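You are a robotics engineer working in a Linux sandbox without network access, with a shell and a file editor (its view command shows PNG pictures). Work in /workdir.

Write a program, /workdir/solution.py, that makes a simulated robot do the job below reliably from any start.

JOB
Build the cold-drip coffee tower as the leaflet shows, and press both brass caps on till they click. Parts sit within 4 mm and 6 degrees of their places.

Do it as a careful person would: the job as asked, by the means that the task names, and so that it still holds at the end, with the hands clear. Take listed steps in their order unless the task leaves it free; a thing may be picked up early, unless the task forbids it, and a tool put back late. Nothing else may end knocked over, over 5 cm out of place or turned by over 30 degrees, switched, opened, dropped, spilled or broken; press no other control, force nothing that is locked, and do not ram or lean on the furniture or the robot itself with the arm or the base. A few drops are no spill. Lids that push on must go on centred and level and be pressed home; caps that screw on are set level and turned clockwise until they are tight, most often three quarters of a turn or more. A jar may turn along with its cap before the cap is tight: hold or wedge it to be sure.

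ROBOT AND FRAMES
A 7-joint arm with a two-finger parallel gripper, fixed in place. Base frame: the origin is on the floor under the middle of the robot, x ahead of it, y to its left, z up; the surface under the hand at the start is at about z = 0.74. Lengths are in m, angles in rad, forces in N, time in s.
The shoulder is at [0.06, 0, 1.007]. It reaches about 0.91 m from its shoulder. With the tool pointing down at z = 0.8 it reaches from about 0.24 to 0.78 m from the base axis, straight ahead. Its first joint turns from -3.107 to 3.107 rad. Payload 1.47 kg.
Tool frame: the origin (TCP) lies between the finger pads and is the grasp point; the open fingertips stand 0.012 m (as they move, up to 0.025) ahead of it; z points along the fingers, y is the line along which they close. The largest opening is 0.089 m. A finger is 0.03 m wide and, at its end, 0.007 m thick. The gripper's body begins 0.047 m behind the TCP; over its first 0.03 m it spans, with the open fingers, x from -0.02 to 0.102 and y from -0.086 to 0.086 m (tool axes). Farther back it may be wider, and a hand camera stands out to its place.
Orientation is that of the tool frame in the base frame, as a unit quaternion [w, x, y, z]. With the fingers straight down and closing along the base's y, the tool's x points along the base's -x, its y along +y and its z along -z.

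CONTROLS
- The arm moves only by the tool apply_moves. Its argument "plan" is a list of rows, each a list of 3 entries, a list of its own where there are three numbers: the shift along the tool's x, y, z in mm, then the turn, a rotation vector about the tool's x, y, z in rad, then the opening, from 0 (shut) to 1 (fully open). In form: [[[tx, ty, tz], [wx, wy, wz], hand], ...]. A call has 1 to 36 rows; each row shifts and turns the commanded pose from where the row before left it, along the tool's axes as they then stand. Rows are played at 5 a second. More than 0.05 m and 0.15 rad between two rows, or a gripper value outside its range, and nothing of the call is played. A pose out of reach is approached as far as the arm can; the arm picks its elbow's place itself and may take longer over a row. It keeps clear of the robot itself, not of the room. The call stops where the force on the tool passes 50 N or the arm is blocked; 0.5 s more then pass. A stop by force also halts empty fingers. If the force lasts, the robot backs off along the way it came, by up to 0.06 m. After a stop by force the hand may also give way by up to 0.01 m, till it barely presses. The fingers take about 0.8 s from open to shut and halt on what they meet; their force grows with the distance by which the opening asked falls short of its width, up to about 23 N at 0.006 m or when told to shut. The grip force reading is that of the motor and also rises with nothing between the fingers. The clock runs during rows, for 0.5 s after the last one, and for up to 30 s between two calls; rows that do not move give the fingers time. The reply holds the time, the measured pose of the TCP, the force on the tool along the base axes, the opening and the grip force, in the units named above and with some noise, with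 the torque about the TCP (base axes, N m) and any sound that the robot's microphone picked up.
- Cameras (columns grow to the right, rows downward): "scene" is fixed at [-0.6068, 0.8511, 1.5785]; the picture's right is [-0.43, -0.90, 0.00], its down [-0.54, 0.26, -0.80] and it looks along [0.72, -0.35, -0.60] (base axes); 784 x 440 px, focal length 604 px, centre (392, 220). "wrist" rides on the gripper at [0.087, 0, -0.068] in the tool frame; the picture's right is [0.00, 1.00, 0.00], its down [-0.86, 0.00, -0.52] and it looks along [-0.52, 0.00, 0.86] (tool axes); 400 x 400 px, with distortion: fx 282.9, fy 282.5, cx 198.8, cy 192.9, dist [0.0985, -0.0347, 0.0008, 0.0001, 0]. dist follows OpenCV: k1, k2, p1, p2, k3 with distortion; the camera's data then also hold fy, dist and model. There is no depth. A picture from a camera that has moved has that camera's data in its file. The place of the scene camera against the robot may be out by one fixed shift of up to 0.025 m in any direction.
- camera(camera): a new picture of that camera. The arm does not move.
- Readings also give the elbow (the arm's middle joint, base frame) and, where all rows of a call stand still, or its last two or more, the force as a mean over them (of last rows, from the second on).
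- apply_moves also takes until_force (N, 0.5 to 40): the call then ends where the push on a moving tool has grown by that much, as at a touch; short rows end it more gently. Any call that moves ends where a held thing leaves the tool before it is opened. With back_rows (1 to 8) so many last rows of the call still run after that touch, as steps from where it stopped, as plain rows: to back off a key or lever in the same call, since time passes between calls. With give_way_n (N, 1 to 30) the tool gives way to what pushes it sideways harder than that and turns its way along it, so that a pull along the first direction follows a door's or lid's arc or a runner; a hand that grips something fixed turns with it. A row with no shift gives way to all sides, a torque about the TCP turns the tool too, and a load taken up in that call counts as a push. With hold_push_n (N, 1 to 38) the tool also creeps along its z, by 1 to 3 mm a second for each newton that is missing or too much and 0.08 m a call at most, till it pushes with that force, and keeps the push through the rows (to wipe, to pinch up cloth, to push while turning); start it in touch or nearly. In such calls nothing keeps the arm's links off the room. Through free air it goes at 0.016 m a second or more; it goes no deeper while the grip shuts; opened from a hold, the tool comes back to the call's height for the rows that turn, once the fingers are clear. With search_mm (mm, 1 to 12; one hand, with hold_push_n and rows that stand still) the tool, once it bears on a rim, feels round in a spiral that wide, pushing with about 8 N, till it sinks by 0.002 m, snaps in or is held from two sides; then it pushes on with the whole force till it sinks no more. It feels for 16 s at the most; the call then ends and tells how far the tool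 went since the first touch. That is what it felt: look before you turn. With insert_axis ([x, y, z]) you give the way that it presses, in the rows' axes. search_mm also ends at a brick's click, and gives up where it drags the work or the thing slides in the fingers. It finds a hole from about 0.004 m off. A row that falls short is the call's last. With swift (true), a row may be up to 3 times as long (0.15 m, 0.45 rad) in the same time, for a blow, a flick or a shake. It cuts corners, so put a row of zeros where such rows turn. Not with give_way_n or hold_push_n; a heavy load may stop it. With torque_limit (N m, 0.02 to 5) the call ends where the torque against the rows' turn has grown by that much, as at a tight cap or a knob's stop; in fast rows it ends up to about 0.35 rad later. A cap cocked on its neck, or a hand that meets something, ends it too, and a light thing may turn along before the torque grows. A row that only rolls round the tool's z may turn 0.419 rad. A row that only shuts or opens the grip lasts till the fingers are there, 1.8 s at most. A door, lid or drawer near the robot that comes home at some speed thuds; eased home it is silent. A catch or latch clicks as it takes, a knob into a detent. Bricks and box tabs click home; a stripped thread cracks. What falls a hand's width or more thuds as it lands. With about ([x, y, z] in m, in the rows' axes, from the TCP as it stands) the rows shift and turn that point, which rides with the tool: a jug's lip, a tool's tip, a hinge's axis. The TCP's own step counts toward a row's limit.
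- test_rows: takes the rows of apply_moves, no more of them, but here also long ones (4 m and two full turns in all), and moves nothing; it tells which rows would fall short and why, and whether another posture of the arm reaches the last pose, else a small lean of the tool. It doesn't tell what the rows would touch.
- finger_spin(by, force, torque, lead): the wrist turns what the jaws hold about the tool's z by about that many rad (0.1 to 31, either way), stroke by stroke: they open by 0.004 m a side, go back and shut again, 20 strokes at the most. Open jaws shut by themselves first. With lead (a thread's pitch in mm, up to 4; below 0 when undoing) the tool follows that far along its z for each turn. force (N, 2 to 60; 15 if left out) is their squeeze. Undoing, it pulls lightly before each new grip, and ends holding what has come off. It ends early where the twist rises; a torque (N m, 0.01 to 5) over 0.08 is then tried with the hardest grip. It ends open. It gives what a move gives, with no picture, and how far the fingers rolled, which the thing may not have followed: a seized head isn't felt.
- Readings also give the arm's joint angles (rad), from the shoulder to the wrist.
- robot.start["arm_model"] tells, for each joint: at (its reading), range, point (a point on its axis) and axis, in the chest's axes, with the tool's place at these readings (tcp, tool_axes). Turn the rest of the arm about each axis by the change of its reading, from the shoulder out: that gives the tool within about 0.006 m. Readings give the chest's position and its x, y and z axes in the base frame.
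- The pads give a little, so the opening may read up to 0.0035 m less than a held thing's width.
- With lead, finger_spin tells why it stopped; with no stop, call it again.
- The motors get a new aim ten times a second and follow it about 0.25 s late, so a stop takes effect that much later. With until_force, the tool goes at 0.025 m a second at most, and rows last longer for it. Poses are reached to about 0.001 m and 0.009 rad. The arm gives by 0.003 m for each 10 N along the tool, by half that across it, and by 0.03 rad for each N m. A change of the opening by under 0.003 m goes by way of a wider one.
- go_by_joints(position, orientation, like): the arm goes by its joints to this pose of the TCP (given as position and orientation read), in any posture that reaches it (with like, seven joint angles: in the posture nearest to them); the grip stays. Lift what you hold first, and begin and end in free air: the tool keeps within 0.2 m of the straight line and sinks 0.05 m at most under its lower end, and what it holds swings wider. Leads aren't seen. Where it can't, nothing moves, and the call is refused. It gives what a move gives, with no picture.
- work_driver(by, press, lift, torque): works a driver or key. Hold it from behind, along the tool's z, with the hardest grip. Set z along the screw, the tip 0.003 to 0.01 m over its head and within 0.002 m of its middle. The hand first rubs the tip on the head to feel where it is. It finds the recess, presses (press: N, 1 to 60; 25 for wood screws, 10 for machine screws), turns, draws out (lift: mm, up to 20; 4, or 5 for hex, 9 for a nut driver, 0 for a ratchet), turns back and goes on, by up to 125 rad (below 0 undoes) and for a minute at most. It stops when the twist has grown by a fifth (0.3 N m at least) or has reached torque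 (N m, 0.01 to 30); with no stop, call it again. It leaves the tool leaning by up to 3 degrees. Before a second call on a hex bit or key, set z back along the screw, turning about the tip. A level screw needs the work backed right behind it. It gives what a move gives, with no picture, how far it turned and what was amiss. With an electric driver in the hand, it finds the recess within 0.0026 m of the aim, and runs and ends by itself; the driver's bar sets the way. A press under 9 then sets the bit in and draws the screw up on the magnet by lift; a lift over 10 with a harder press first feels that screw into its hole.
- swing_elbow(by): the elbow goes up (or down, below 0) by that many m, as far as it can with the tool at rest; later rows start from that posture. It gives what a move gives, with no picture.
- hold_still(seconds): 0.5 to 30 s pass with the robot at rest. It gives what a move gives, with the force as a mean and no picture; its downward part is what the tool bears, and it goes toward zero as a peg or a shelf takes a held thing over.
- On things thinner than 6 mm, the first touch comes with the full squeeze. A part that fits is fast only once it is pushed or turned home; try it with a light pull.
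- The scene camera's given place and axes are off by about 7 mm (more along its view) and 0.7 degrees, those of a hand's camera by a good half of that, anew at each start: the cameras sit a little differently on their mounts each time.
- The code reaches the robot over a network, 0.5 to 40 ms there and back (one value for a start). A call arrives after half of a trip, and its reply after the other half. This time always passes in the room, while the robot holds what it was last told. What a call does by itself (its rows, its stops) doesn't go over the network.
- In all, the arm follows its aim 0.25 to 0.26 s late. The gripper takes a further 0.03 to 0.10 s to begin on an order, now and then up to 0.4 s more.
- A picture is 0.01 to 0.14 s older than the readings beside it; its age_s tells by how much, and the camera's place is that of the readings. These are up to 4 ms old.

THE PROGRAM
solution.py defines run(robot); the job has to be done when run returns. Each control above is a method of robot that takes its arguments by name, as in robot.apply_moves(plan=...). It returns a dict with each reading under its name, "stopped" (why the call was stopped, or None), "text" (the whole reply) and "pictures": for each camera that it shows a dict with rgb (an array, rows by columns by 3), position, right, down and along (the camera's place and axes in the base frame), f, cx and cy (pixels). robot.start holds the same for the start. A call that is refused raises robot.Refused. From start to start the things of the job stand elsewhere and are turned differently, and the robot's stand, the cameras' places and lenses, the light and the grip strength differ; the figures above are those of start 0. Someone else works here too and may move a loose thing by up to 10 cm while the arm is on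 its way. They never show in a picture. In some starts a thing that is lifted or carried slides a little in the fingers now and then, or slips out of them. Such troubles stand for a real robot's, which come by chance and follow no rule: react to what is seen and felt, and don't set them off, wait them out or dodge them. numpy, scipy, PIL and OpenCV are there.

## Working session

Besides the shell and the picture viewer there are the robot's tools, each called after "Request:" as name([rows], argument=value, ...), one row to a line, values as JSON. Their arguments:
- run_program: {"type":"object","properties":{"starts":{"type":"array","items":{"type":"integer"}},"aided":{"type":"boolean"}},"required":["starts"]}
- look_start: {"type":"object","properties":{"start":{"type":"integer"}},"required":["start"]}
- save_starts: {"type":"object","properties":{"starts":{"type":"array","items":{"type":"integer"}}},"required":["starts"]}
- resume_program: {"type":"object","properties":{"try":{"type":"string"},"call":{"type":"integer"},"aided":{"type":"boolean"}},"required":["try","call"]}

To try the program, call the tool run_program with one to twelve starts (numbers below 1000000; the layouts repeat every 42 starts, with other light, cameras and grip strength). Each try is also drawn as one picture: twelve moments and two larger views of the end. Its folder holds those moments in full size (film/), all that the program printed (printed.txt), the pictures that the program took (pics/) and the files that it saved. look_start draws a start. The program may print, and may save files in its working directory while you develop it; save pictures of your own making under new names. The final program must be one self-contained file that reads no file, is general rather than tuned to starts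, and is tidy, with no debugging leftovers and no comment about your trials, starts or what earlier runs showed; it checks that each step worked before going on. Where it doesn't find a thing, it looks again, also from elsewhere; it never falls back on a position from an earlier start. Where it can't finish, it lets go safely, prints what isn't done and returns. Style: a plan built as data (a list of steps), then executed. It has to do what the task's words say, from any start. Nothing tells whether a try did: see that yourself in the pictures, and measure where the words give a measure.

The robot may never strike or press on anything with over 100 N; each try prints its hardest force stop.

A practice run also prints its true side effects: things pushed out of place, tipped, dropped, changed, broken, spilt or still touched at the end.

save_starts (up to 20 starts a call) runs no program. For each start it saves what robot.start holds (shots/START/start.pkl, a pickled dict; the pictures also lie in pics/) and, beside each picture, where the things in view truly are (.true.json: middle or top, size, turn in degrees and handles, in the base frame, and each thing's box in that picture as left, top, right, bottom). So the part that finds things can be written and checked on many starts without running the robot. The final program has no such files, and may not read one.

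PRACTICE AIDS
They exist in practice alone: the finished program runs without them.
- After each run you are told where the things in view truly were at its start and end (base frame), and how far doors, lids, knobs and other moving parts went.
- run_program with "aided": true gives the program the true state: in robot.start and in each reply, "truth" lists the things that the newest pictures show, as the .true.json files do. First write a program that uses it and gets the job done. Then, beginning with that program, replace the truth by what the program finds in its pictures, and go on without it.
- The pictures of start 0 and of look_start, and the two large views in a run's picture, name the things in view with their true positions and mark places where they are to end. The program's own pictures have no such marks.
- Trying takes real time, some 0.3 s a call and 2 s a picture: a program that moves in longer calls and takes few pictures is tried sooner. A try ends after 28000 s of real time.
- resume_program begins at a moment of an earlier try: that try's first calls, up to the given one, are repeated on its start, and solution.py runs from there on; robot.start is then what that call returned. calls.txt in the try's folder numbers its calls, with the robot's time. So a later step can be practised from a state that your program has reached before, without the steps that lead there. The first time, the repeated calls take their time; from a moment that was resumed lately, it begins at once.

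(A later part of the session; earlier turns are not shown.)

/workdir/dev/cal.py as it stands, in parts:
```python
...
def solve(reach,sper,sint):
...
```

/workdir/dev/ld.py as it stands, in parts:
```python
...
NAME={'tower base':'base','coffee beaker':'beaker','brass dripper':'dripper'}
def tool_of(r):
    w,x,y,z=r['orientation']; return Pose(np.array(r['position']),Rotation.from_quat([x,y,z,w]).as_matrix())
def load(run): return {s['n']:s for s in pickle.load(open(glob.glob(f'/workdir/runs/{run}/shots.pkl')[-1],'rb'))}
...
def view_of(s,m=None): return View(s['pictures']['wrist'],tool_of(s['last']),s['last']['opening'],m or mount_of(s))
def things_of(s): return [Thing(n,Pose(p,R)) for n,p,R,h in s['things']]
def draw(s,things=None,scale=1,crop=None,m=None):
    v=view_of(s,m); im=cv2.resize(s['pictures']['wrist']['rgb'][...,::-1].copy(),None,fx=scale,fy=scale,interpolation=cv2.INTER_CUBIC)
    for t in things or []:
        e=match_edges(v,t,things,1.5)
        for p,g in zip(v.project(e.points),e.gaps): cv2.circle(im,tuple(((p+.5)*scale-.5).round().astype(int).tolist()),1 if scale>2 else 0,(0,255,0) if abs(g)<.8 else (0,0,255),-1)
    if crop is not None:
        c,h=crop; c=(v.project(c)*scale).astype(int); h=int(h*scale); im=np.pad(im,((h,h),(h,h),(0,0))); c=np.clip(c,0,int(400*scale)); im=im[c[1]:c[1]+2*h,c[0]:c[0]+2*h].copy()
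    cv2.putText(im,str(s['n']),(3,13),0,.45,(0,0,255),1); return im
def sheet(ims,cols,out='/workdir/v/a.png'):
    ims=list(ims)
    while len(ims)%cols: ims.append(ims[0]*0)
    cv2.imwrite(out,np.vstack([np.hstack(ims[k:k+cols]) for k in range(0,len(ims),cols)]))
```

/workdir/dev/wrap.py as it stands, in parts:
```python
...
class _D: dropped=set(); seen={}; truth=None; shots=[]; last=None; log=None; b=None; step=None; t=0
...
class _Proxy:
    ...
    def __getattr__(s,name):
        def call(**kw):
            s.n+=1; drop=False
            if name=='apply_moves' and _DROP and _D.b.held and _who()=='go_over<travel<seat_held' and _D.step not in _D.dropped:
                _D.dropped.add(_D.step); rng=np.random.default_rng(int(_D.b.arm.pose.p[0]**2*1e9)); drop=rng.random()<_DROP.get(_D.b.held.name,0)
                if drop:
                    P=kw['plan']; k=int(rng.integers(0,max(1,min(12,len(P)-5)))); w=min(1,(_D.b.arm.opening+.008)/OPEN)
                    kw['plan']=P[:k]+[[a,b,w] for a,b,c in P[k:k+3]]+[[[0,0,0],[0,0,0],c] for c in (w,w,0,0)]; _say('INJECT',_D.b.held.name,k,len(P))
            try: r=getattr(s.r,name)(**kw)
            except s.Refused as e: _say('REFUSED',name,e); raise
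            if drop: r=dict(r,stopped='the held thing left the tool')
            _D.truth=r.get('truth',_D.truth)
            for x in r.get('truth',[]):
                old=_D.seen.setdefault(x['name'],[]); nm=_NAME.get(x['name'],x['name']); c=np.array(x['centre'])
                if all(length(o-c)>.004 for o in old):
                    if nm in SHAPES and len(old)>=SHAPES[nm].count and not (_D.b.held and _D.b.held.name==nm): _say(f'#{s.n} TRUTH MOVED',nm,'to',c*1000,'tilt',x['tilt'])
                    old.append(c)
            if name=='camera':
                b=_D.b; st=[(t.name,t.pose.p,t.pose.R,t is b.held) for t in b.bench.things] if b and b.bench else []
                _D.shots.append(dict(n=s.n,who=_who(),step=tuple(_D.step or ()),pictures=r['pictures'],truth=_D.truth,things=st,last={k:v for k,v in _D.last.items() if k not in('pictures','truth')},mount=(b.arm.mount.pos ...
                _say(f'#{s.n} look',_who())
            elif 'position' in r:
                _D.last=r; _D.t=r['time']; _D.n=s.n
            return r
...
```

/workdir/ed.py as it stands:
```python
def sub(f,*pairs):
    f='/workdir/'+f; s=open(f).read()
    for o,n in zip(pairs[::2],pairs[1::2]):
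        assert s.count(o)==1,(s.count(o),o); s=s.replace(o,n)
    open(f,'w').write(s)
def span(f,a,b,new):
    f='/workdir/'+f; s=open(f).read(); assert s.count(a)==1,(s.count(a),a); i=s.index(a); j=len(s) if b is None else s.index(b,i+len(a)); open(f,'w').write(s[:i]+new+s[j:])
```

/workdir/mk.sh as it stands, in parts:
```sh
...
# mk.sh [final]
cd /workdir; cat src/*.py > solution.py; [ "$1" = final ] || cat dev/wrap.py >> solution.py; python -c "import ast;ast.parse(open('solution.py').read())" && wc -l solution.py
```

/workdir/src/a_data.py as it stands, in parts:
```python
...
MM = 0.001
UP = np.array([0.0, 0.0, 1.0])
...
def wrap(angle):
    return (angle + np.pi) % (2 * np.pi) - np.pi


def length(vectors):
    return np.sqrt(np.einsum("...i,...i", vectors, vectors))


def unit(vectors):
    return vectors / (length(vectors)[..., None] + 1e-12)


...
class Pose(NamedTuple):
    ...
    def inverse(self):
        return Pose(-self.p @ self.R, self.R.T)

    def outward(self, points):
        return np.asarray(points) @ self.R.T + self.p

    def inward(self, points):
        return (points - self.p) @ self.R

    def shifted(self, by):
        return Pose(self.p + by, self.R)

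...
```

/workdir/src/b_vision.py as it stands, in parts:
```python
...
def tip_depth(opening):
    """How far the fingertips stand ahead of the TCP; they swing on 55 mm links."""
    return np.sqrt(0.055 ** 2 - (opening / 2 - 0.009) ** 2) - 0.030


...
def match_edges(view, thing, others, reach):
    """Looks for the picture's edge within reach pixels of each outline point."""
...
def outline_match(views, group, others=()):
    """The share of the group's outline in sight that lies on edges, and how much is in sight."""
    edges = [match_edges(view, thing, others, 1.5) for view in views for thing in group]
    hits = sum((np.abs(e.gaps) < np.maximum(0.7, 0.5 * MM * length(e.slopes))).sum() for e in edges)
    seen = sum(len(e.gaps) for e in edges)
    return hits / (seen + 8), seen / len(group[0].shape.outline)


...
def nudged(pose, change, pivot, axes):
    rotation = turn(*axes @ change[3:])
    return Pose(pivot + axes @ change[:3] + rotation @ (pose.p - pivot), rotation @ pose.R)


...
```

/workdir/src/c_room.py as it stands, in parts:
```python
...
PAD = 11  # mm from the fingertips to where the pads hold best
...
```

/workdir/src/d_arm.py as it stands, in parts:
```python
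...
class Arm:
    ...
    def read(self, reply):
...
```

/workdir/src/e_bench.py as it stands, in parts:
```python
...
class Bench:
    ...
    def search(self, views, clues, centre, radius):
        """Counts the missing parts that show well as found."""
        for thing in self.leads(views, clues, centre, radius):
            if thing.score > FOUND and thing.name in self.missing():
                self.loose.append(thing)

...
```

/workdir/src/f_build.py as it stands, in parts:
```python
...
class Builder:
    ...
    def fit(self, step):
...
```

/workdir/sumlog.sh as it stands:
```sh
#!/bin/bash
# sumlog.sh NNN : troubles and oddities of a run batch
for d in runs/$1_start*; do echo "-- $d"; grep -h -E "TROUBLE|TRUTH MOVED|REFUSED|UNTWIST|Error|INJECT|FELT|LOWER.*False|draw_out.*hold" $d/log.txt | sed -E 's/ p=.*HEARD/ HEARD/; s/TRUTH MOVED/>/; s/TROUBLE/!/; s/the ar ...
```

```bash
cd /workdir; ./sumlog.sh 017 20; grep -n "== fit brass cap -1" runs/017_start1012/log.txt | head -1; awk '/== fit brass cap -1/{f=1} f' runs/017_start1012/log.txt | grep -v " look " | grep -v "look_from_above" | cut -c1-190 | head -52
```

```text
-- runs/017_start1008
 235.5 UNTWIST [10.8 -1.8  0.4 17.4  0.1 15.7 -0.1] [ 242.3  378.7 1136.6] None
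-- runs/017_start1009
-- runs/017_start1010
 386.2 UNTWIST [ 9.2 -1.7  1.8 17.2  0.3 15.9 -0.3] [ 245.2  377.5 1141.1] None
-- runs/017_start1011
 358.8 UNTWIST [ 6.7 -1.8  2.  17.3  0.3 15.8 -0.2] [ 320.   329.4 1140.7] None
 358.8 #207 > brass cap to [184. 456. 750.] tilt 0
 361.9 ! the brass cap is not where it was
 361.9 #209 > brass cap to [188. 463. 750.] tilt 0
-- runs/017_start1012
 105.0 UNTWIST [ 7.  -1.7  0.2 17.2  0.1 15.9 -0.1] [ 374.7  276.8 1140.9] None
 478.3     LOWER brass cap False [-0.6  0.6 13.6]
 485.3     LOWER brass cap False [ 0.5  1.2 13.8]
 492.4     LOWER brass cap False [ 0.8  0.8 14. ]
 499.3     LOWER brass cap False [ 0.5  0.2 13.4]
 506.5     LOWER brass cap False [-0.3  0.9 13.9]
 513.5     LOWER brass cap False [ 0.2 -0.5 13.7]
 520.5     LOWER brass cap False [-0.6 -0.3 13.5]
 521.8 ! the brass cap will not go onto its seat
 570.2 ! the brass cap is not where it was
 585.5 #358 > brass cap to [105. 497. 750.] tilt 180
 591.4 ! the brass cap is not where it was
 613.7 ! the brass cap is not where it was
 634.8 ! the brass cap is not where it was
 656.1 ! the brass cap is not where it was
-- runs/017_start1013
 116.0     LOWER dark post False [-0.6  1.8 13.6]
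 128.5     LOWER dark post False [ 0.7  2.4 11.6]
 139.1     LOWER dark post False [ 0.3  1.7 12.7]
-- runs/017_start1014
-- runs/017_start1015
 119.3     LOWER dark post False [ 1.5  0.9 11.3]
 130.1     LOWER dark post False [ 0.1 -0.2 -7.4]
379: 413.5 == fit brass cap -1
 413.5 == fit brass cap -1
 413.5     TAKE brass cap cost 0.3/0.0 [ 0.   0.  28.5] [0. 0.] lean -0.01 w 34 spare 119 yaw -0.0
 417.4 #245 go_over<travel<pick n=15 p=[290.  281.8 825.1] err=[ 0.6  1.6 -0.8] 0.2d F=[ 0.6  0.6 -0.6] w=88.8/89    
 417.4     fit sight brass cap moved [-0.4 -0.1  0. ] [ 0. -0. -0.] s=0.76/0.84 tilt 0.0 dT=[ 0.1 -0.3 -0.1] tiltT=0
 418.9 #247 pick<fit<attempt n=2 p=[290.2 282.3 825.2] err=[ 0.6  1.6 -0.5] 0.3d F=[-0.1 -0.  -0.4] w=33.5/34    
 421.8 #248 pick<fit<attempt n=12 p=[288.7 279.1 773.9] err=[-0.3 -0.6  0. ] 0.3d F=[-0.2 -0.1  0.9] w=33.5/34 {'until_force': 4}   
 421.8     fit sight brass cap moved [-0.1 -0.3  0. ] [ 0. -0. -0.] s=0.83/1.64 tilt 0.0 dT=[-0.  -0.5 -0.1] tiltT=0
 423.0 #250 pick<fit<attempt n=3 p=[289.9 279.9 769.5] err=[ 0.7 -0.  -0.3] 0.2d F=[ 0.7 -0.7  0.2] w=33.5/34 {'until_force': 4}   
 424.3 #251 pick<fit<attempt n=2 p=[289.9 279.9 769.4] err=[ 0.7 -0.  -0.4] 0.2d F=[-0.1  0.   0.2] w=22.0/0    
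 425.6 #252 pick<fit<attempt n=4 p=[288.4 279.8 805.2] err=[-0.8 -0.1  0.4] 0.2d F=[-0.5  0.8 -0.8] w=22.0/0    
 427.8 #253 go_over<travel<seat_held n=17 p=[290.3 289.3 991.4] err=[  65.7 -274.1  -24. ] 18.6d F=[ 1.1 -0.9  0.8] w=0.0/0  stopped in row 8: the held thing left the tool  HEARD thud
 427.8 TROUBLE the arm was stopped on its way: stopped in row 8: the held thing left the tool; the commanded pose is now the measured one
 430.1 #255 rise<recover<attempt n=4 p=[ 291.4  289.  1030.9] err=[ 0.9 -0.1 -0.2] 0.1d F=[ 0.1 -0.1  0. ] w=0.0/0    
 431.6 #256 rise<take_stock<recover n=1 p=[ 291.1  289.4 1030.8] err=[ 0.3  0.3 -0.2] 0.2d F=[-0.2 -0.1 -0.1] w=88.6/89    
 442.5     LEAD r=0.25 c=0 brass cap s=0.58 at [324.2 241.4 751.5] tilt 0.3 dT=[ 0.2 -0.6  1.5] tiltT=180
 442.5     LEAD r=0.25 c=0 brass cap s=0.57 at [230.2 517.5 750.1] tilt 0.1 dT=[-110.8 -110.5 -215.9] tiltT=0
 453.5     LEAD r=0.04 c=3 brass cap s=0.65 at [324.1 241.5 752.9] tilt 4.2 dT=[ 0.1 -0.5  2.9] tiltT=180
 453.5     LEAD r=0.04 c=3 brass cap s=0.16 at [302.5 230.2 751.7] tilt 101.4 dT=[-21.5 -11.8   1.7] tiltT=180
 453.5 == fit brass cap -1
 453.5     TAKE brass cap cost 0.4/0.0 [ 0.   0.  28.5] [0. 0.] lean -0.06 w 34 spare 129 yaw -0.0
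 461.1 #269 go_over<travel<pick n=16 p=[325.5 243.2 827.1] err=[ 1.   0.3 -0.7] 0.2d F=[-0.   0.4 -0.3] w=88.6/89    
 461.1     fit sight brass cap moved [-0.6  0.  -0. ] [ 0.  0. -0.] s=0.60/0.84 tilt 4.2 dT=[-0.4 -0.5  2.9] tiltT=180
 462.7 #271 pick<fit<attempt n=2 p=[325.5 243.2 827.1] err=[ 0.7  0.2 -0.5] 0.2d F=[-0.1 -0.1  0. ] w=33.3/34    
 465.6 #272 pick<fit<attempt n=12 p=[324.5 242.3 776.7] err=[ 0.5 -0.6 -0.1] 0.3d F=[-0.1  0.7  0.7] w=33.3/34 {'until_force': 4}   
 465.6     fit sight brass cap moved [-0.2 -0.2  0. ] [ 0.  0. -0.] s=0.57/1.64 tilt 4.1 dT=[-0.6 -0.7  2.9] tiltT=180
 466.7 #274 pick<fit<attempt n=2 p=[323.5 242.5 773.9] err=[ 0.1 -0.6  1. ] 0.1d F=[ 0.3  0.6 -0.2] w=33.3/34 {'until_force': 4}   
 468.0 #275 pick<fit<attempt n=2 p=[323.7 242.5 774. ] err=[ 0.3 -0.6  1.1] 0.1d F=[-0.1  0.2 -0.1] w=22.0/0    
 469.3 #276 pick<fit<attempt n=4 p=[323.4 243.4 807.7] err=[-0.   0.3 -0.2] 0.1d F=[-0.4 -0.1 -1. ] w=22.0/0    
 473.6 #277 go_over<travel<seat_held n=18 p=[ 225.2  559.9 1017.3] err=[ 1.  -2.4  0.3] 0.4d F=[ 0.2  0.8 -0.2] w=22.0/0    
 473.6     HELD brass cap moved [-0.6 -0.  -0.4] [ 0.  -3.6  0. ] s=0.53/0.59 tilt 3.3 dT=[ 0.2 -0.8  3.6] tiltT=176
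 473.6     fit follow_tower base moved [ 0.1  0.1 -0. ] [0.  0.  0.1] s=0.73/1.09 tilt 0.0 dT=[0.8 0.4 0.4] tiltT=0
 475.1 #279 lower<seat_held<fit n=3 p=[ 223.9  560.2 1004.7] err=[-0.  -0.9  0.2] 0.3d F=[ 0.5  0.6 -0.6] w=22.0/0 {'until_force': 5}   
 476.1 #280 lower<seat_held<fit n=2 p=[ 224.5  561.9 1001.7] err=[ 0.5 -0.2  0.3] 0.2d F=[-0.7  0.2 -0.1] w=22.0/0 {'until_force': 5}   
 477.0 #281 lower<seat_held<fit n=2 p=[ 222.8  560.8 1000.2] err=[-0.6 -0.5  2. ] 0.2d F=[1.  0.4 3.2] w=22.0/0 {'until_force': 5}   
 478.3 #282 lower<seat_held<fit n=12 p=[ 223.3  561.7 1000.1] err=[-1.2  0.  25.6] 0.6d F=[-0.3 -1.   1.1] w=22.0/0 {'until_force': 5} stopped in row 4: TOUCH  
 478.3     LOWER brass cap False [-0.6  0.6 13.6]
 479.6 #283 seat_held<fit<attempt n=4 p=[ 223.8  560.6 1016.8] err=[ 0.5 -0.7  0.3] 0.5d F=[-0.8  1.  -0.4] w=22.0/0 {'until_force': 10}   
 480.7 #284 go_over<travel<seat_held n=3 p=[ 223.9  561.6 1016.4] err=[-0.   0.5 -0.1] 0.4d F=[-0.2 -0.1 -0.3] w=22.0/0    
 480.7     HELD brass cap moved [-0.4 -0.  -0.1] [ 0.  -2.4  0. ] s=0.58/0.59 tilt 2.2 dT=[-0.6 -1.   2.9] tiltT=173
 480.7     fit follow_tower base moved [ 0.1  0.2 -0. ] [0. 0. 0.] s=0.73/1.12 tilt 0.0 dT=[0.9 0.7 0.4] tiltT=0
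 482.2 #286 lower<seat_held<fit n=3 p=[ 223.6  559.7 1004.5] err=[-0.1 -0.9  0.1] 0.3d F=[-0.4  0.3 -0.3] w=22.0/0 {'until_force': 5}   
 483.1 #287 lower<seat_held<fit n=2 p=[ 223.   560.7 1001.3] err=[-0.8 -0.8  0.1] 0.2d F=[0.  0.6 0.7] w=22.0/0 {'until_force': 5}   
 484.0 #288 lower<seat_held<fit n=2 p=[ 224.1  561.2 1000.1] err=[-0.4 -0.2  1.8] 0.2d F=[0.3 0.1 4.1] w=22.0/0 {'until_force': 5}   
 485.3 #289 lower<seat_held<fit n=12 p=[ 224.2  561.8 1000.2] err=[ 0.1  1.  25.6] 0.5d F=[0.2 0.  0.2] w=22.0/0 {'until_force': 5} stopped in row 4: TOUCH  
 485.3     LOWER brass cap False [ 0.5  1.2 13.8]
 486.7 #290 seat_held<fit<attempt n=4 p=[ 224.3  560.7 1015.1] err=[-0.3 -0.8 -1.3] 0.4d F=[-0.2 -0.3  0.3] w=22.0/0 {'until_force': 10}   
 487.8 #291 go_over<travel<seat_held n=3 p=[ 223.4  560.9 1014.8] err=[-0.3  0.3 -1.6] 0.4d F=[-0.1 -0.3 -0.3] w=22.0/0    
 487.8     HELD brass cap moved [-0.3 -0.  -0.1] [ 0.  -1.7  0. ] s=0.56/0.59 tilt 1.8 dT=[ 0.1 -1.   3.5] tiltT=173
 487.8     fit follow_tower base moved [ 0.1 -0.1 -0. ] [ 0.   0.  -0.1] s=0.70/1.09 tilt 0.0 dT=[1.  0.5 0.4] tiltT=0
 489.3 #293 lower<seat_held<fit n=3 p=[ 223.8  559.5 1003.4] err=[-1.2 -0.5 -0.8] 0.1d F=[-0.5 -0.3 -0.1] w=22.0/0 {'until_force': 5}   
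 490.2 #294 lower<seat_held<fit n=2 p=[ 225.7  560.  1002. ] err=[-0.6 -0.6  0.1] 0.2d F=[0.1 0.4 0. ] w=22.0/0 {'until_force': 5}   
 491.1 #295 lower<seat_held<fit n=2 p=[ 225.7  560.8 1000.1] err=[0.1 0.2 2. ] 0.3d F=[0.  0.1 2.6] w=22.0/0 {'until_force': 5}   
```

```bash
cd /workdir && export OMP_NUM_THREADS=1 && python - <<'E'
exec(open('dev/ld.py').read())
S=load('017_start1012')
ns=[n for n in S if 244<=n<=278]
print([(n,S[n]['who'][:30]) for n in ns])
ims=[]
for n in ns:
    c=np.array([.324,.242,.75]) if n>253 else np.array([.289,.28,.75])
    if n==278: c=tool_of(S[n]['last']).outward([0,0,.02])
    ims.append(draw(S[n],None,3,(c,45)))
sheet(ims,6)
E
for s in 1013 1015; do awk '/== fit dark post/{f=1} /== fit dark shelf/{f=0} f' runs/017_start$s/log.txt | grep -E "TAKE|HELD|LOWER|lower.*TOUCH|SEATED|==" | cut -c1-170; done
```

```text
[(244, 'check_seat<fit<attempt'), (246, 'pick<fit<attempt'), (249, 'pick<fit<attempt'), (258, 'look_from_above<look_about<tak'), (260, 'look_from_above<look_about<tak'), (262, 'look_from_above<look_about<tak'), (264, 'look_from_above<look_about<fol'), (266, 'look_from_above<look_about<fol'), (268, 'look_from_above<look_about<fol'), (270, 'pick<fit<attempt'), (273, 'pick<fit<attempt'), (278, 'seat_held<fit<attempt')]
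  91.5 == fit dark post 1
  91.5     TAKE dark post cost 0.3/0.0 [ 0.  0. 87.] [0. 0.] lean -0.00 w 34 spare 126 yaw 0.1
 109.2     HELD dark post moved [-4.2  0.1  8.7] [-0.1 -3.2 -0. ] s=0.61/0.63 tilt 3.2 dT=[ 0.5 -1.7 -9.1] tiltT=0
 114.4 #56 lower<seat_held<fit n=17 p=[462.3 561.  873.8] err=[ 0.1  3.4 23.6] 0.2d F=[ 1.  -0.9  1.2] w=22.3/0 {'until_force': 5} stopped in row 9: TOUCH  
 116.0 #57 lower<seat_held<fit n=12 p=[461.8 560.5 873.6] err=[-0.5 -0.5 23.6] 0.2d F=[-0.8  0.1  0. ] w=22.3/0 {'until_force': 8} stopped in row 5: TOUCH  
 116.0     LOWER dark post False [-0.6  1.8 13.6]
 121.1     HELD dark post moved [-2.6 -0.3  1.5] [ 0.2 -1.9  0.1] s=0.61/0.71 tilt 2.2 dT=[ -1.4  -2.  -10.3] tiltT=2
 126.8 #64 lower<seat_held<fit n=17 p=[460.7 558.6 873.4] err=[ 0.4  1.7 20.6] 0.4d F=[ 0.1 -0.7  0.3] w=22.3/0 {'until_force': 5} stopped in row 10: TOUCH  
 128.5 #65 lower<seat_held<fit n=11 p=[461.5 560.7 873.3] err=[ 0.8  2.1 21.6] 0.6d F=[ 0.1 -0.3  0.5] w=22.3/0 {'until_force': 8} stopped in row 6: TOUCH  
 128.5     LOWER dark post False [ 0.7  2.4 11.6]
 131.6     HELD dark post moved [-2.1  0.  -2.6] [-0.  -1.8  0. ] s=0.51/0.65 tilt 1.5 dT=[-1.1 -0.9 -8.8] tiltT=1
 137.4 #72 lower<seat_held<fit n=18 p=[462.2 559.7 873.2] err=[ 1.4  4.3 24.6] 0.5d F=[0.1 0.8 0. ] w=22.3/0 {'until_force': 5} stopped in row 9: TOUCH  
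 139.1 #73 lower<seat_held<fit n=13 p=[461.9 559.8 872. ] err=[-0.3  0.1 22.7] 0.8d F=[ 1.1 -1.2  0.2] w=22.3/0 {'until_force': 8} stopped in row 6: TOUCH  
 139.1     LOWER dark post False [ 0.3  1.7 12.7]
 142.1     HELD dark post moved [-2.6 -0.  -1.5] [ 0.  -2.1  0. ] s=0.50/0.64 tilt 1.6 dT=[-1.2 -1.5 -7.4] tiltT=0
 150.0 #80 lower<seat_held<fit n=17 p=[460.  557.6 851. ] err=[1.6 1.3 3. ] 0.3d F=[ 0.  -0.5  0.1] w=21.4/0 {'until_force': 5} stopped in row 17: TOUCH  
 150.0     LOWER dark post True [-0.6 -1.1 -7.1]
 158.0     SEATED dark post s=0.52 at [461.3 559.3 825.4] tilt 0.0 dT=[-0.7  0.3 -0.6] tiltT=0 off [-0.4  0.2  0. ]
 158.0 == fit dark post -1
 158.0     TAKE dark post cost 0.3/0.0 [ 0.  0. 87.] [0. 0.] lean -0.00 w 34 spare 171 yaw 0.1
 176.1     HELD dark post moved [ 0.4  0.7 -0. ] [-0.6  0.3 -0. ] s=0.75/0.51 tilt 0.7 dT=[ 0.2 -0.8 -0.6] tiltT=1
 181.2 #100 lower<seat_held<fit n=18 p=[524.8 444.9 873.2] err=[-0.8  3.  28.9] 0.8d F=[ 0.6 -1.3  0.9] w=22.1/0 {'until_force': 5} stopped in row 6: TOUCH  
 184.5 #101 lower<seat_held<fit n=15 p=[525.4 444.8 854. ] err=[ 0.6 -0.1 10.3] 1.0d F=[ 2.  -2.   1.1] w=22.1/0 {'until_force': 8} stopped in row 14: TOUCH  
 184.5     LOWER dark post True [-0.1  1.5  0.3]
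 189.2     SEATED dark post s=0.57 at [525.6 442.7 825.4] tilt 0.0 dT=[-0.4 -1.3 -0.6] tiltT=0 off [ 0.3 -1.3 -0. ]
  94.4 == fit dark post 1
  94.4     TAKE dark post cost 0.2/0.0 [ 0.  0. 87.] [0. 0.] lean 0.00 w 34 spare 203 yaw -0.1
 112.0     HELD dark post moved [-5.1 -0.3 10.2] [ 0.2 -3.7  0. ] s=0.56/0.72 tilt 3.4 dT=[  0.   -1.8 -10.8] tiltT=0
 117.7 #56 lower<seat_held<fit n=17 p=[246.5 622.  874. ] err=[ 0.2  0.4 22.2] 0.6d F=[-1.3 -0.1  0.4] w=21.9/0 {'until_force': 5} stopped in row 9: TOUCH  
 119.3 #57 lower<seat_held<fit n=11 p=[246.9 622.4 873.5] err=[ 0.4  0.4 21.3] 0.6d F=[-0.8 -0.2 -0.1] w=21.9/0 {'until_force': 8} stopped in row 6: TOUCH  
 119.3     LOWER dark post False [ 1.5  0.9 11.3]
 122.4     HELD dark post moved [-1.5 -0.5 -3.2] [ 0.4 -1.3  0.1] s=0.61/0.70 tilt 1.4 dT=[-0.9 -1.9 -7.6] tiltT=1
 130.1     LOWER dark post False [ 0.1 -0.2 -7.4]
 134.0     HELD dark post moved [-1.1 -0.2 -2.4] [ 0.1 -1.   0. ] s=0.69/0.64 tilt 0.9 dT=[-0.6 -0.8 -4.9] tiltT=0
 139.6 #71 lower<seat_held<fit n=18 p=[246.1 621.4 871.8] err=[-0.6 -0.2 24.9] 0.4d F=[-1.7  0.4  0.7] w=21.9/0 {'until_force': 5} stopped in row 8: TOUCH  
 142.7     LOWER dark post True [-1.5 -0.  -5.3]
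 147.9     SEATED dark post s=0.65 at [245.5 622.1 825.4] tilt 0.0 dT=[-0.5 -0.9 -0.6] tiltT=0 off [-0.2 -0.3  0. ]
 147.9 == fit dark post -1
 147.9     TAKE dark post cost 0.2/0.0 [ 0.  0. 87.] [0. 0.] lean -0.00 w 34 spare 228 yaw 0.1
 165.2     HELD dark post moved [ 0.3  0.3 -0.2] [-0.3  0.3  0. ] s=0.76/0.51 tilt 0.5 dT=[-0.9 -0.5 -0.1] tiltT=0
 172.2 #90 lower<seat_held<fit n=17 p=[338.6 528.9 852.3] err=[0.4 0.  9. ] 0.3d F=[-0.5 -0.1  0.1] w=21.7/0 {'until_force': 5} stopped in row 15: TOUCH  
 172.2     LOWER dark post True [0.6 0.2 0. ]
 177.0     SEATED dark post s=0.61 at [338.  528.3 825.4] tilt 0.0 dT=[ 0.  -1.7 -0.6] tiltT=0 off [-0.1 -0.9  0. ]
```

View /workdir/v/a.png

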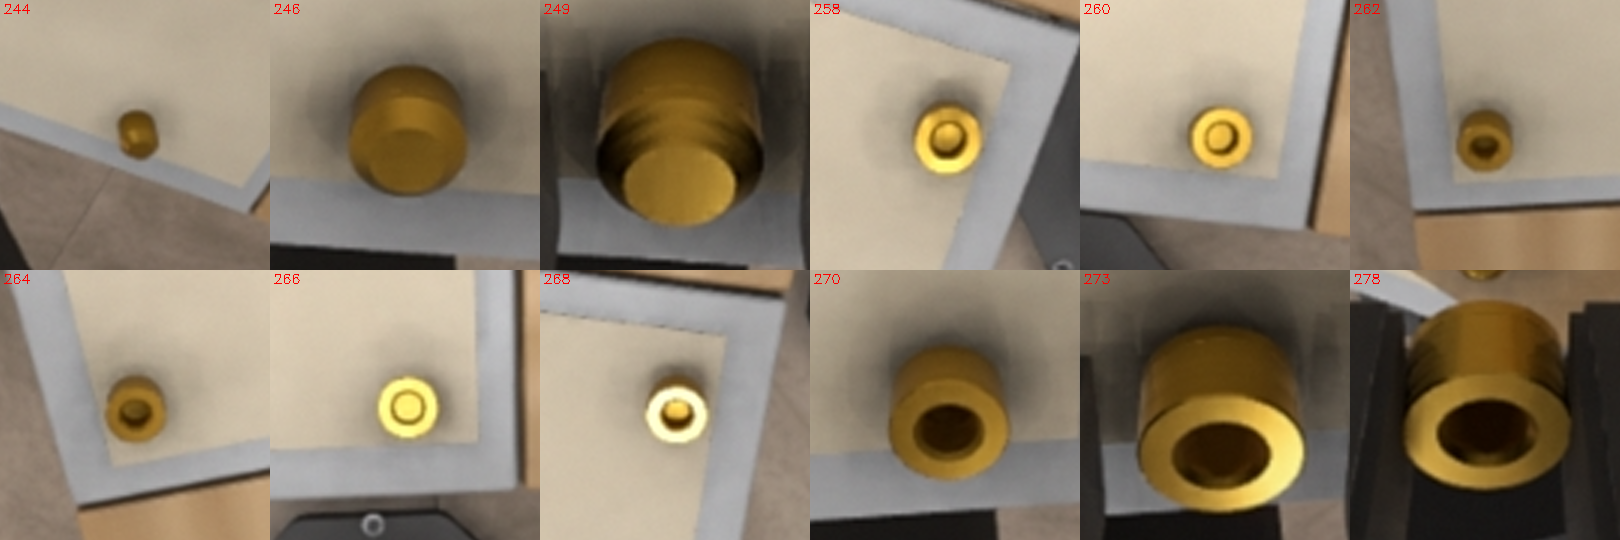

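```bash
cd /workdir && export OMP_NUM_THREADS=1 && python - <<'E'
exec(open('dev/ld.py').read())
ims=[]
for run in ('017_start1013','017_start1015'):
    S=load(run)
    n=[n for n in S if S[n]['who'].startswith('seat_held') and S[n]['step'][1]=='dark post'][0]; s=S[n]
    pk=[m for m in S if m<n][-1]
    T=things_of(s); held=[t for t,x in zip(T,s['things']) if x[3]][0]
    v=view_of(s); tr=min([x for x in s['truth'] if x['name']=='dark post'],key=lambda x:length(v.tool.p-x['centre']))
    held.pose=Pose(np.array(tr['centre'])-UP*.0606,np.eye(3)); e=held.pose
    print(run,n,v.tool.inward(held.pose.p)*1000,outline_match([v],[held],T))
    ims.append(draw(s,None,2,(v.tool.p-UP*.02,110)))
    ims.append(draw(s,[held],2,(v.tool.p-UP*.02,110)))
    across=v.tool.R[:,1]; ahead=unit(np.cross(across,UP)); axes=np.c_[ahead,across,np.cross(ahead,across)]
    pads=v.tool.outward(UP*(tip_depth(v.opening)-PAD*MM/2))
    for down in np.arange(-3,16,3)*MM:
        held.pose=nudged(e,np.array([0,0,-down,0,0,0]),pads,axes); fit([v],[held],(0.08,0.05,3,0.3,2,0.5),T,(3,2,1.5),axes,pads)
        print(down,(held.pose.p-e.p)*1000,np.degrees(held.pose.tilt).round(1),outline_match([v],[held],T))
        if abs(down-.009)<1e-4: ims.append(draw(s,[held],2,(v.tool.p-UP*.02,110)))
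sheet(ims,3)
E
grep -h HELD runs/01[1-7]_*/log.txt | python -c "
import sys,re,numpy as np
from collections import defaultdict
D=defaultdict(list)
for l in sys.stdin:
    m=re.search(r'HELD (.*) moved \[(.*?)\] \[(.*?)\] s=.* dT=\[(.*?)\] tiltT=(\d+)',l)
    if m: D[m[1]].append(np.r_[np.fromstring(m[2],sep=' '),np.fromstring(m[3],sep=' '),np.fromstring(m[4],sep=' '),int(m[5])])
for k,v in D.items():
    v=np.array(v); odd=v[(abs(v[:,2])>2.2)|(abs(v[:,8])>2.2)]
    print(k,len(v),' '.join(f'({o[2]:.0f},{o[8]:.0f},{o[4]:.0f}/{o[9]:.0f})' for o in odd[:16]))
"
```

```text
017_start1013 52 [-0.26 -0.2  86.1 ] (np.float64(0.5393258426966292), 0.5)
-0.003 [-0.39  0.88  2.91] 0.9 (np.float64(0.5529411764705883), 0.47530864197530864)
0.0 [-0.19 -0.4   0.28] 0.4 (np.float64(0.5842696629213483), 0.5)
0.003 [ 0.1  -1.7  -2.25] 1.4 (np.float64(0.5217391304347826), 0.5185185185185185)
0.006 [-0.09 -1.24 -7.19] 1.0 (np.float64(0.43564356435643564), 0.5740740740740741)
0.009000000000000001 [ -0.05  -1.4  -11.85] 1.1 (np.float64(0.344), 0.7222222222222222)
0.012 [ -0.34  -0.48 -11.62] 0.4 (np.float64(0.36507936507936506), 0.7283950617283951)
0.015 [  0.12  -2.5  -15.24] 1.8 (np.float64(0.328125), 0.7407407407407407)
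017_start1015 52 [-0.11 -0.6  86.6 ] (np.float64(0.5795454545454546), 0.49382716049382713)
-0.003 [-0.28  0.22  0.16] 0.3 (np.float64(0.6179775280898876), 0.5)
0.0 [-0.26  0.28  0.08] 0.3 (np.float64(0.6067415730337079), 0.5)
0.003 [-0.58 -0.93 -2.71] 0.9 (np.float64(0.5591397849462365), 0.5246913580246914)
0.006 [-0.61 -0.74 -8.45] 0.8 (np.float64(0.40336134453781514), 0.6851851851851852)
0.009000000000000001 [-0.69 -1.14 -9.63] 1.0 (np.float64(0.4117647058823529), 0.6851851851851852)
0.012 [ -0.85  -1.75 -12.4 ] 1.4 (np.float64(0.4180327868852459), 0.7037037037037037)
0.015 [ -0.64  -0.99 -15.4 ] 0.8 (np.float64(0.392), 0.7222222222222222)
beaker 18 
dark post 53 (-5,4,-7/0) (-2,6,-4/4) (8,-2,8/9) (-3,3,-0/5) (-0,3,-1/5) (3,0,-1/4) (-3,2,-1/4) (-0,3,-1/3) (-4,2,-5/0) (4,-1,5/4) (5,-5,-2/0) (9,-9,-3/0) (2,-10,-2/2) (-3,-9,-2/1) (-2,-7,-2/0) (10,-11,-4/0)
dark shelf 18 (3,-0,-3/3)
grounds cup 18 (16,2,0/1)
mesh filter 19 (-3,3,-1/0)
drip ring 17 
pale post 33 (-3,1,1/1)
pale shelf 16 
brass cap 40 (-0,4,-4/176) (-0,3,-2/173) (-0,4,-2/173) (-0,3,-0/171) (-0,4,-2/174) (-0,3,-1/173) (-0,3,-0/172)
dripper 14 
water flask 14 (3,-2,-1/0) (2,0,0/0)
flask lid 16 (8,-0,-0/2)
```

View /workdir/v/a.png

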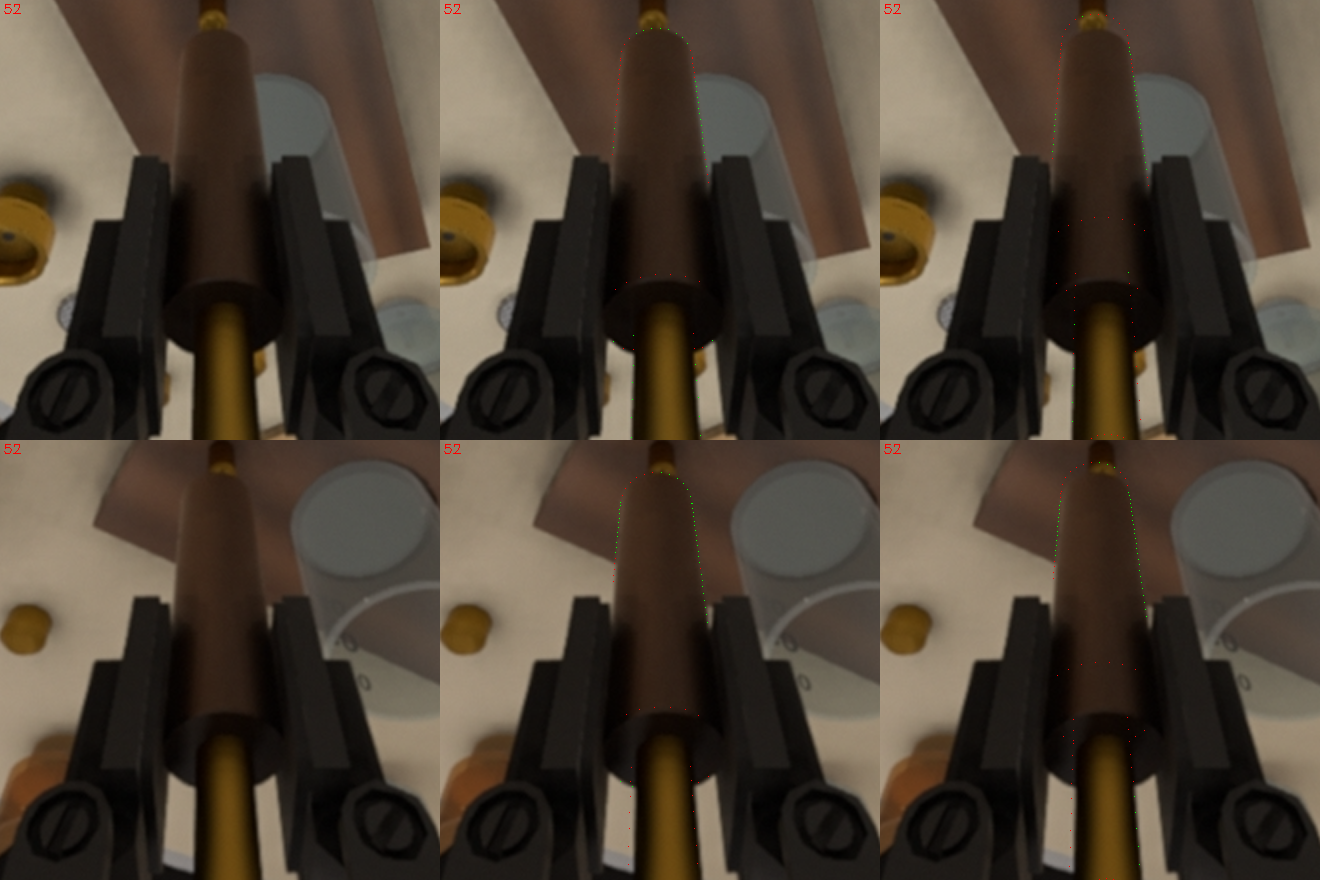

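```bash
cd /workdir && export OMP_NUM_THREADS=1 OPENBLAS_NUM_THREADS=1 && python - <<'E'
from ed import *
sub('dev/wrap.py',"truth=_D.truth,things=st,","truth=_D.truth,things=st,grip=b.held and tuple(b.grip.tool),")
E
cat > dev/held.py <<'E'
exec(open('/workdir/dev/ld.py').read())
import re
def held_cases(pattern):
    for d in sorted(glob.glob('/workdir/runs/'+pattern)):
        run=d.split('/')[-1]; S=load(run); L=open(d+'/log.txt').read(); ns=list(S)
        for a,b in zip(ns,ns[1:]):
            if S[a]['who'].startswith('pick') and S[b]['who'].startswith('seat_held'):
                s=S[b]; T=things_of(s); held=[t for t,x in zip(T,s['things']) if x[3]][0]
                if s.get('grip'): g=Pose(*s['grip'])
                else:
                    m=re.search(rf'#{a+2} pick\S* n=2 p=\[(.*?)\]',L)
                    if not m: continue
                    g=held.pose.inverse()@Pose(np.fromstring(m[1],sep=' ')/1000,tool_of(S[a]['last']).R); y=g.R[:,1]
                    g=g.shifted(-y*(y@(g.p-UP*held.shape.hold.tip*MM))) if held.shape.is_round else g
                tr=[x for x in s['truth'] or [] if NAME.get(x['name'],x['name'])==held.name]
                tr=min(tr,key=lambda x:length(tool_of(s['last']).p-x['centre']),default=None)
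                yield run,s,T,held,g,tr
E
cat > dev/tmodel.py <<'E'
exec(open('/workdir/dev/held.py').read())
from collections import defaultdict
D=defaultdict(list)
def elements(shape):
    for r in shape.rims: yield ('rim',)+r, replace(shape,rims=(r,)), lambda o:o[:,6]==0
    for i,d in enumerate(shape.drums):
        if d[3]-d[2]>8: yield ('drum',)+d, replace(shape,rims=()), lambda o,d=d:np.isclose(abs(o[:,6]),d[1]*MM)
class T2(Thing):
    shape=None
for run,s,T,held,g,tr in held_cases('01[1-7]_*'):
    if not held.shape.is_round or tr is None: continue
    v=view_of(s); held.pose=v.tool@g.inverse()
    if length(held.middle-tr['centre'])>.002 or tr['tilt']>1: continue
    fit([v],[held],(.3,.3,.05,.3,.3,.3),T,(3,2))
    for key,sh,sel in elements(held.shape):
        o=sh.outline; sh.__dict__['outline']=o[sel(o)]; t=T2(held.name,held.pose); t.shape=sh
        e=match_edges(v,t,[],5); ok=~np.isnan(e.gaps)
        if ok.sum()<5: D[held.name,key].append((np.nan,np.nan,ok.sum(),len(ok))); continue
        rad=unit(held.pose.inward(e.points)*[1,1,0])@held.pose.R.T
        A=np.c_[(e.slopes*rad).sum(1),e.slopes@held.pose.R[:,2]][ok]*MM; b=e.gaps[ok]; w=np.ones(len(b))
        for _ in range(5):
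            x=np.linalg.solve((A*w[:,None]).T@A+np.eye(2)*.5,(A*w[:,None]).T@b); w=1/(1+((b-A@x)/.7)**2)
        D[held.name,key].append((*x,ok.sum(),len(ok)))
for k,v in D.items():
    v=np.array(v,float); m=np.nanmedian(v,0); print(k,len(v),m,np.nanmedian(abs(v-m),0)[:2])
E
python dev/tmodel.py 2>/dev/null
```

```text
(no output)
```

```bash
cd /workdir && export OMP_NUM_THREADS=1 OPENBLAS_NUM_THREADS=1 && sed -i 's/o=sh.outline; sh.__dict__/o=sh.outline.reshape(-1,7); sh.__dict__/' dev/tmodel.py && python -W ignore dev/tmodel.py 2>&1 | tail -60 | cut -c1-150
```

```text
Traceback (most recent call last):
  File "/workdir/dev/tmodel.py", line 10, in <module>
    for run,s,T,held,g,tr in held_cases('01[1-7]_*'):
                             ~~~~~~~~~~^^^^^^^^^^^^^
  File "<string>", line 5, in held_cases
  File "<string>", line 7, in load
IndexError: list index out of range
```

```bash
cd /workdir && export OMP_NUM_THREADS=1 OPENBLAS_NUM_THREADS=1 && sed -i "s|for d in sorted(glob.glob('/workdir/runs/'+pattern)):|for d in map(os.path.dirname,sorted(glob.glob('/workdir/runs/'+pattern+'/shots.pkl'))):|" dev/held.py && python -W ignore dev/tmodel.py 2>&1 | tail -60 | cut -c1-150
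```

```text
('beaker', ('rim', 0, 27.9, 78)) 18 [ 0.19  0.05 41.   42.  ] [0.07 0.07]
('beaker', ('rim', 0, 25.4, 78.2)) 18 [ 0.08  0.22 42.   43.  ] [0.06 0.09]
('beaker', ('rim', 0, 26.2, 0)) 18 [ 1.07 -0.94 65.   65.  ] [0.14 0.59]
('beaker', ('drum', 0, 28, 0, 78)) 18 [ 0.07  0.   41.   41.  ] [0.08 0.  ]
('dark post', ('rim', 0, 11, 88)) 36 [-0.23 -0.01  8.   10.  ] [0.06 0.12]
('dark post', ('rim', 0, 11, 0.8)) 36 [-0.24 -0.41 13.   14.  ] [0.17 0.45]
('dark post', ('rim', 0, 3.1, 120)) 36 [-0.23  0.17  0.    0.  ] [0. 0.]
('dark post', ('drum', 0, 11, 0, 88)) 36 [-0.21  0.   38.   39.  ] [0.09 0.  ]
('dark post', ('drum', 0, 5, 88, 120)) 36 [-0.06  0.   20.   20.  ] [0.05 0.  ]
('grounds cup', ('rim', 0, 28, 54)) 16 [-0.01 -0.06 42.   43.  ] [0.02 0.04]
('grounds cup', ('rim', 0, 25.4, 54.2)) 16 [-0.01  0.07 38.   43.  ] [0.02 0.05]
('grounds cup', ('rim', 0, 25.2, 23.5)) 16 [-0.06  0.26 57.   63.  ] [0.05 0.08]
('grounds cup', ('rim', 0, 20, 18)) 16 [ 0.4  -0.76 35.   50.  ] [0.3  0.31]
('grounds cup', ('rim', 0, 3, 23)) 16 [-0.25  0.38 12.5  20.  ] [0.19 0.65]
('grounds cup', ('drum', 0, 28, 18, 54)) 16 [0.18 0.   8.   8.  ] [0.07 0.  ]
('grounds cup', ('drum', 0, 20, 0, 18)) 16 [ 0.09 -0.    4.   10.  ] [0.1 0. ]
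('mesh filter', ('rim', 0, 23.4, 2.6)) 18 [ 0.11  0.98 30.5  31.  ] [0.12 0.27]
('mesh filter', ('rim', 0, 6.4, 19)) 18 [-0.12  0.03  6.    6.  ] [0.12 0.19]
('mesh filter', ('drum', 0, 3, 2.6, 19)) 18 [-0.09 -0.    5.5   6.  ] [0.25 0.  ]
('mesh filter', ('drum', 0, 6.5, 19, 30)) 18 [nan nan  0.  0.] [nan nan]
('drip ring', ('rim', 0, 27.8, 16)) 17 [-0.04  0.06 50.   50.  ] [0.02 0.06]
('drip ring', ('rim', 0, 18, 16.3)) 17 [ 0.04 -0.15 37.   45.  ] [0.01 0.06]
('drip ring', ('rim', 0, 28, 6)) 17 [-0.07 -0.26 27.   29.  ] [0.04 0.16]
('drip ring', ('drum', 0, 28, 6, 16)) 17 [nan nan  4.  4.] [nan nan]
('pale post', ('rim', 0, 11, 80)) 33 [-0.21  0.09  8.   10.  ] [0.09 0.1 ]
('pale post', ('rim', 0, 11, 0.8)) 33 [ 0.04  0.02 14.   14.  ] [0.05 0.15]
('pale post', ('rim', 0, 3.1, 102)) 33 [ 0.37  0.24 19.   20.  ] [0.13 0.2 ]
('pale post', ('drum', 0, 11, 0, 80)) 33 [-0.03 -0.   32.   32.  ] [0.02 0.  ]
('pale post', ('drum', 0, 5, 80, 102)) 33 [-0.05  0.   14.   14.  ] [0.05 0.  ]
('brass cap', ('rim', 0, 11, 0.4)) 33 [-0.04 -0.17 10.   10.  ] [0.04 0.12]
('brass cap', ('rim', 0, 11, 12.6)) 33 [ 0.81 -0.42  9.   13.  ] [0.15 0.13]
('brass cap', ('rim', 0, 7, 17)) 33 [ 0.12  0.05 18.   20.  ] [0.04 0.06]
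('brass cap', ('drum', 0, 11, 0, 12.6)) 33 [nan nan  0.  0.] [nan nan]
('dripper', ('rim', 0, 20.7, 36)) 13 [-0.17  0.18 32.   33.  ] [0.04 0.06]
('dripper', ('rim', 0, 17.7, 36.2)) 13 [ 0.07  0.05 37.   37.  ] [0.04 0.08]
('dripper', ('rim', 0, 20.8, 20)) 13 [ 0.11  0.16 23.   23.  ] [0.05 0.1 ]
('dripper', ('drum', 0, 20.8, 20, 36)) 13 [nan nan  0.  0.] [nan nan]
('dripper', ('drum', 0, 12.3, 0, 20)) 13 [ 0.49 -0.    0.    0.  ] [0. 0.]
('water flask', ('rim', 0, 29, 74)) 13 [ 0.07 -0.05 43.   44.  ] [0.06 0.03]
('water flask', ('rim', 0, 26.5, 74.2)) 13 [-0.05  0.08 44.   45.  ] [0.03 0.02]
('water flask', ('rim', 0, 26.3, 19.3)) 13 [-0.2   0.42 59.   65.  ] [0.04 0.07]
('water flask', ('rim', 0, 16, 14)) 13 [ 0.03 -0.14 33.   40.  ] [0.04 0.17]
('water flask', ('rim', 0, 3, 19)) 13 [-0.02 -0.4  15.   20.  ] [0.12 0.19]
('water flask', ('drum', 0, 29, 14, 74)) 13 [ 0.14 -0.   27.   28.  ] [0.06 0.  ]
('water flask', ('drum', 0, 16, 0, 14)) 13 [ 0. -0.  4.  8.] [0.03 0.  ]
('flask lid', ('rim', 0, 29, 12.2)) 15 [ 0.16 -0.07 41.   42.  ] [0.03 0.14]
('flask lid', ('rim', 0, 28.9, 6.6)) 15 [ 0.06  0.47 31.   31.  ] [0.05 0.1 ]
('flask lid', ('rim', 0, 9, 26.2)) 15 [nan nan  1.  6.] [nan nan]
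('flask lid', ('rim', 0, 9, 13.4)) 15 [0.08 0.26 3.   8.  ] [0.04 0.09]
('flask lid', ('rim', 0, 7, 28)) 15 [ 0.02  0.17 15.   17.  ] [0.04 0.09]
('flask lid', ('drum', 0, 9, 12, 28)) 15 [nan nan  0.  0.] [nan nan]
```

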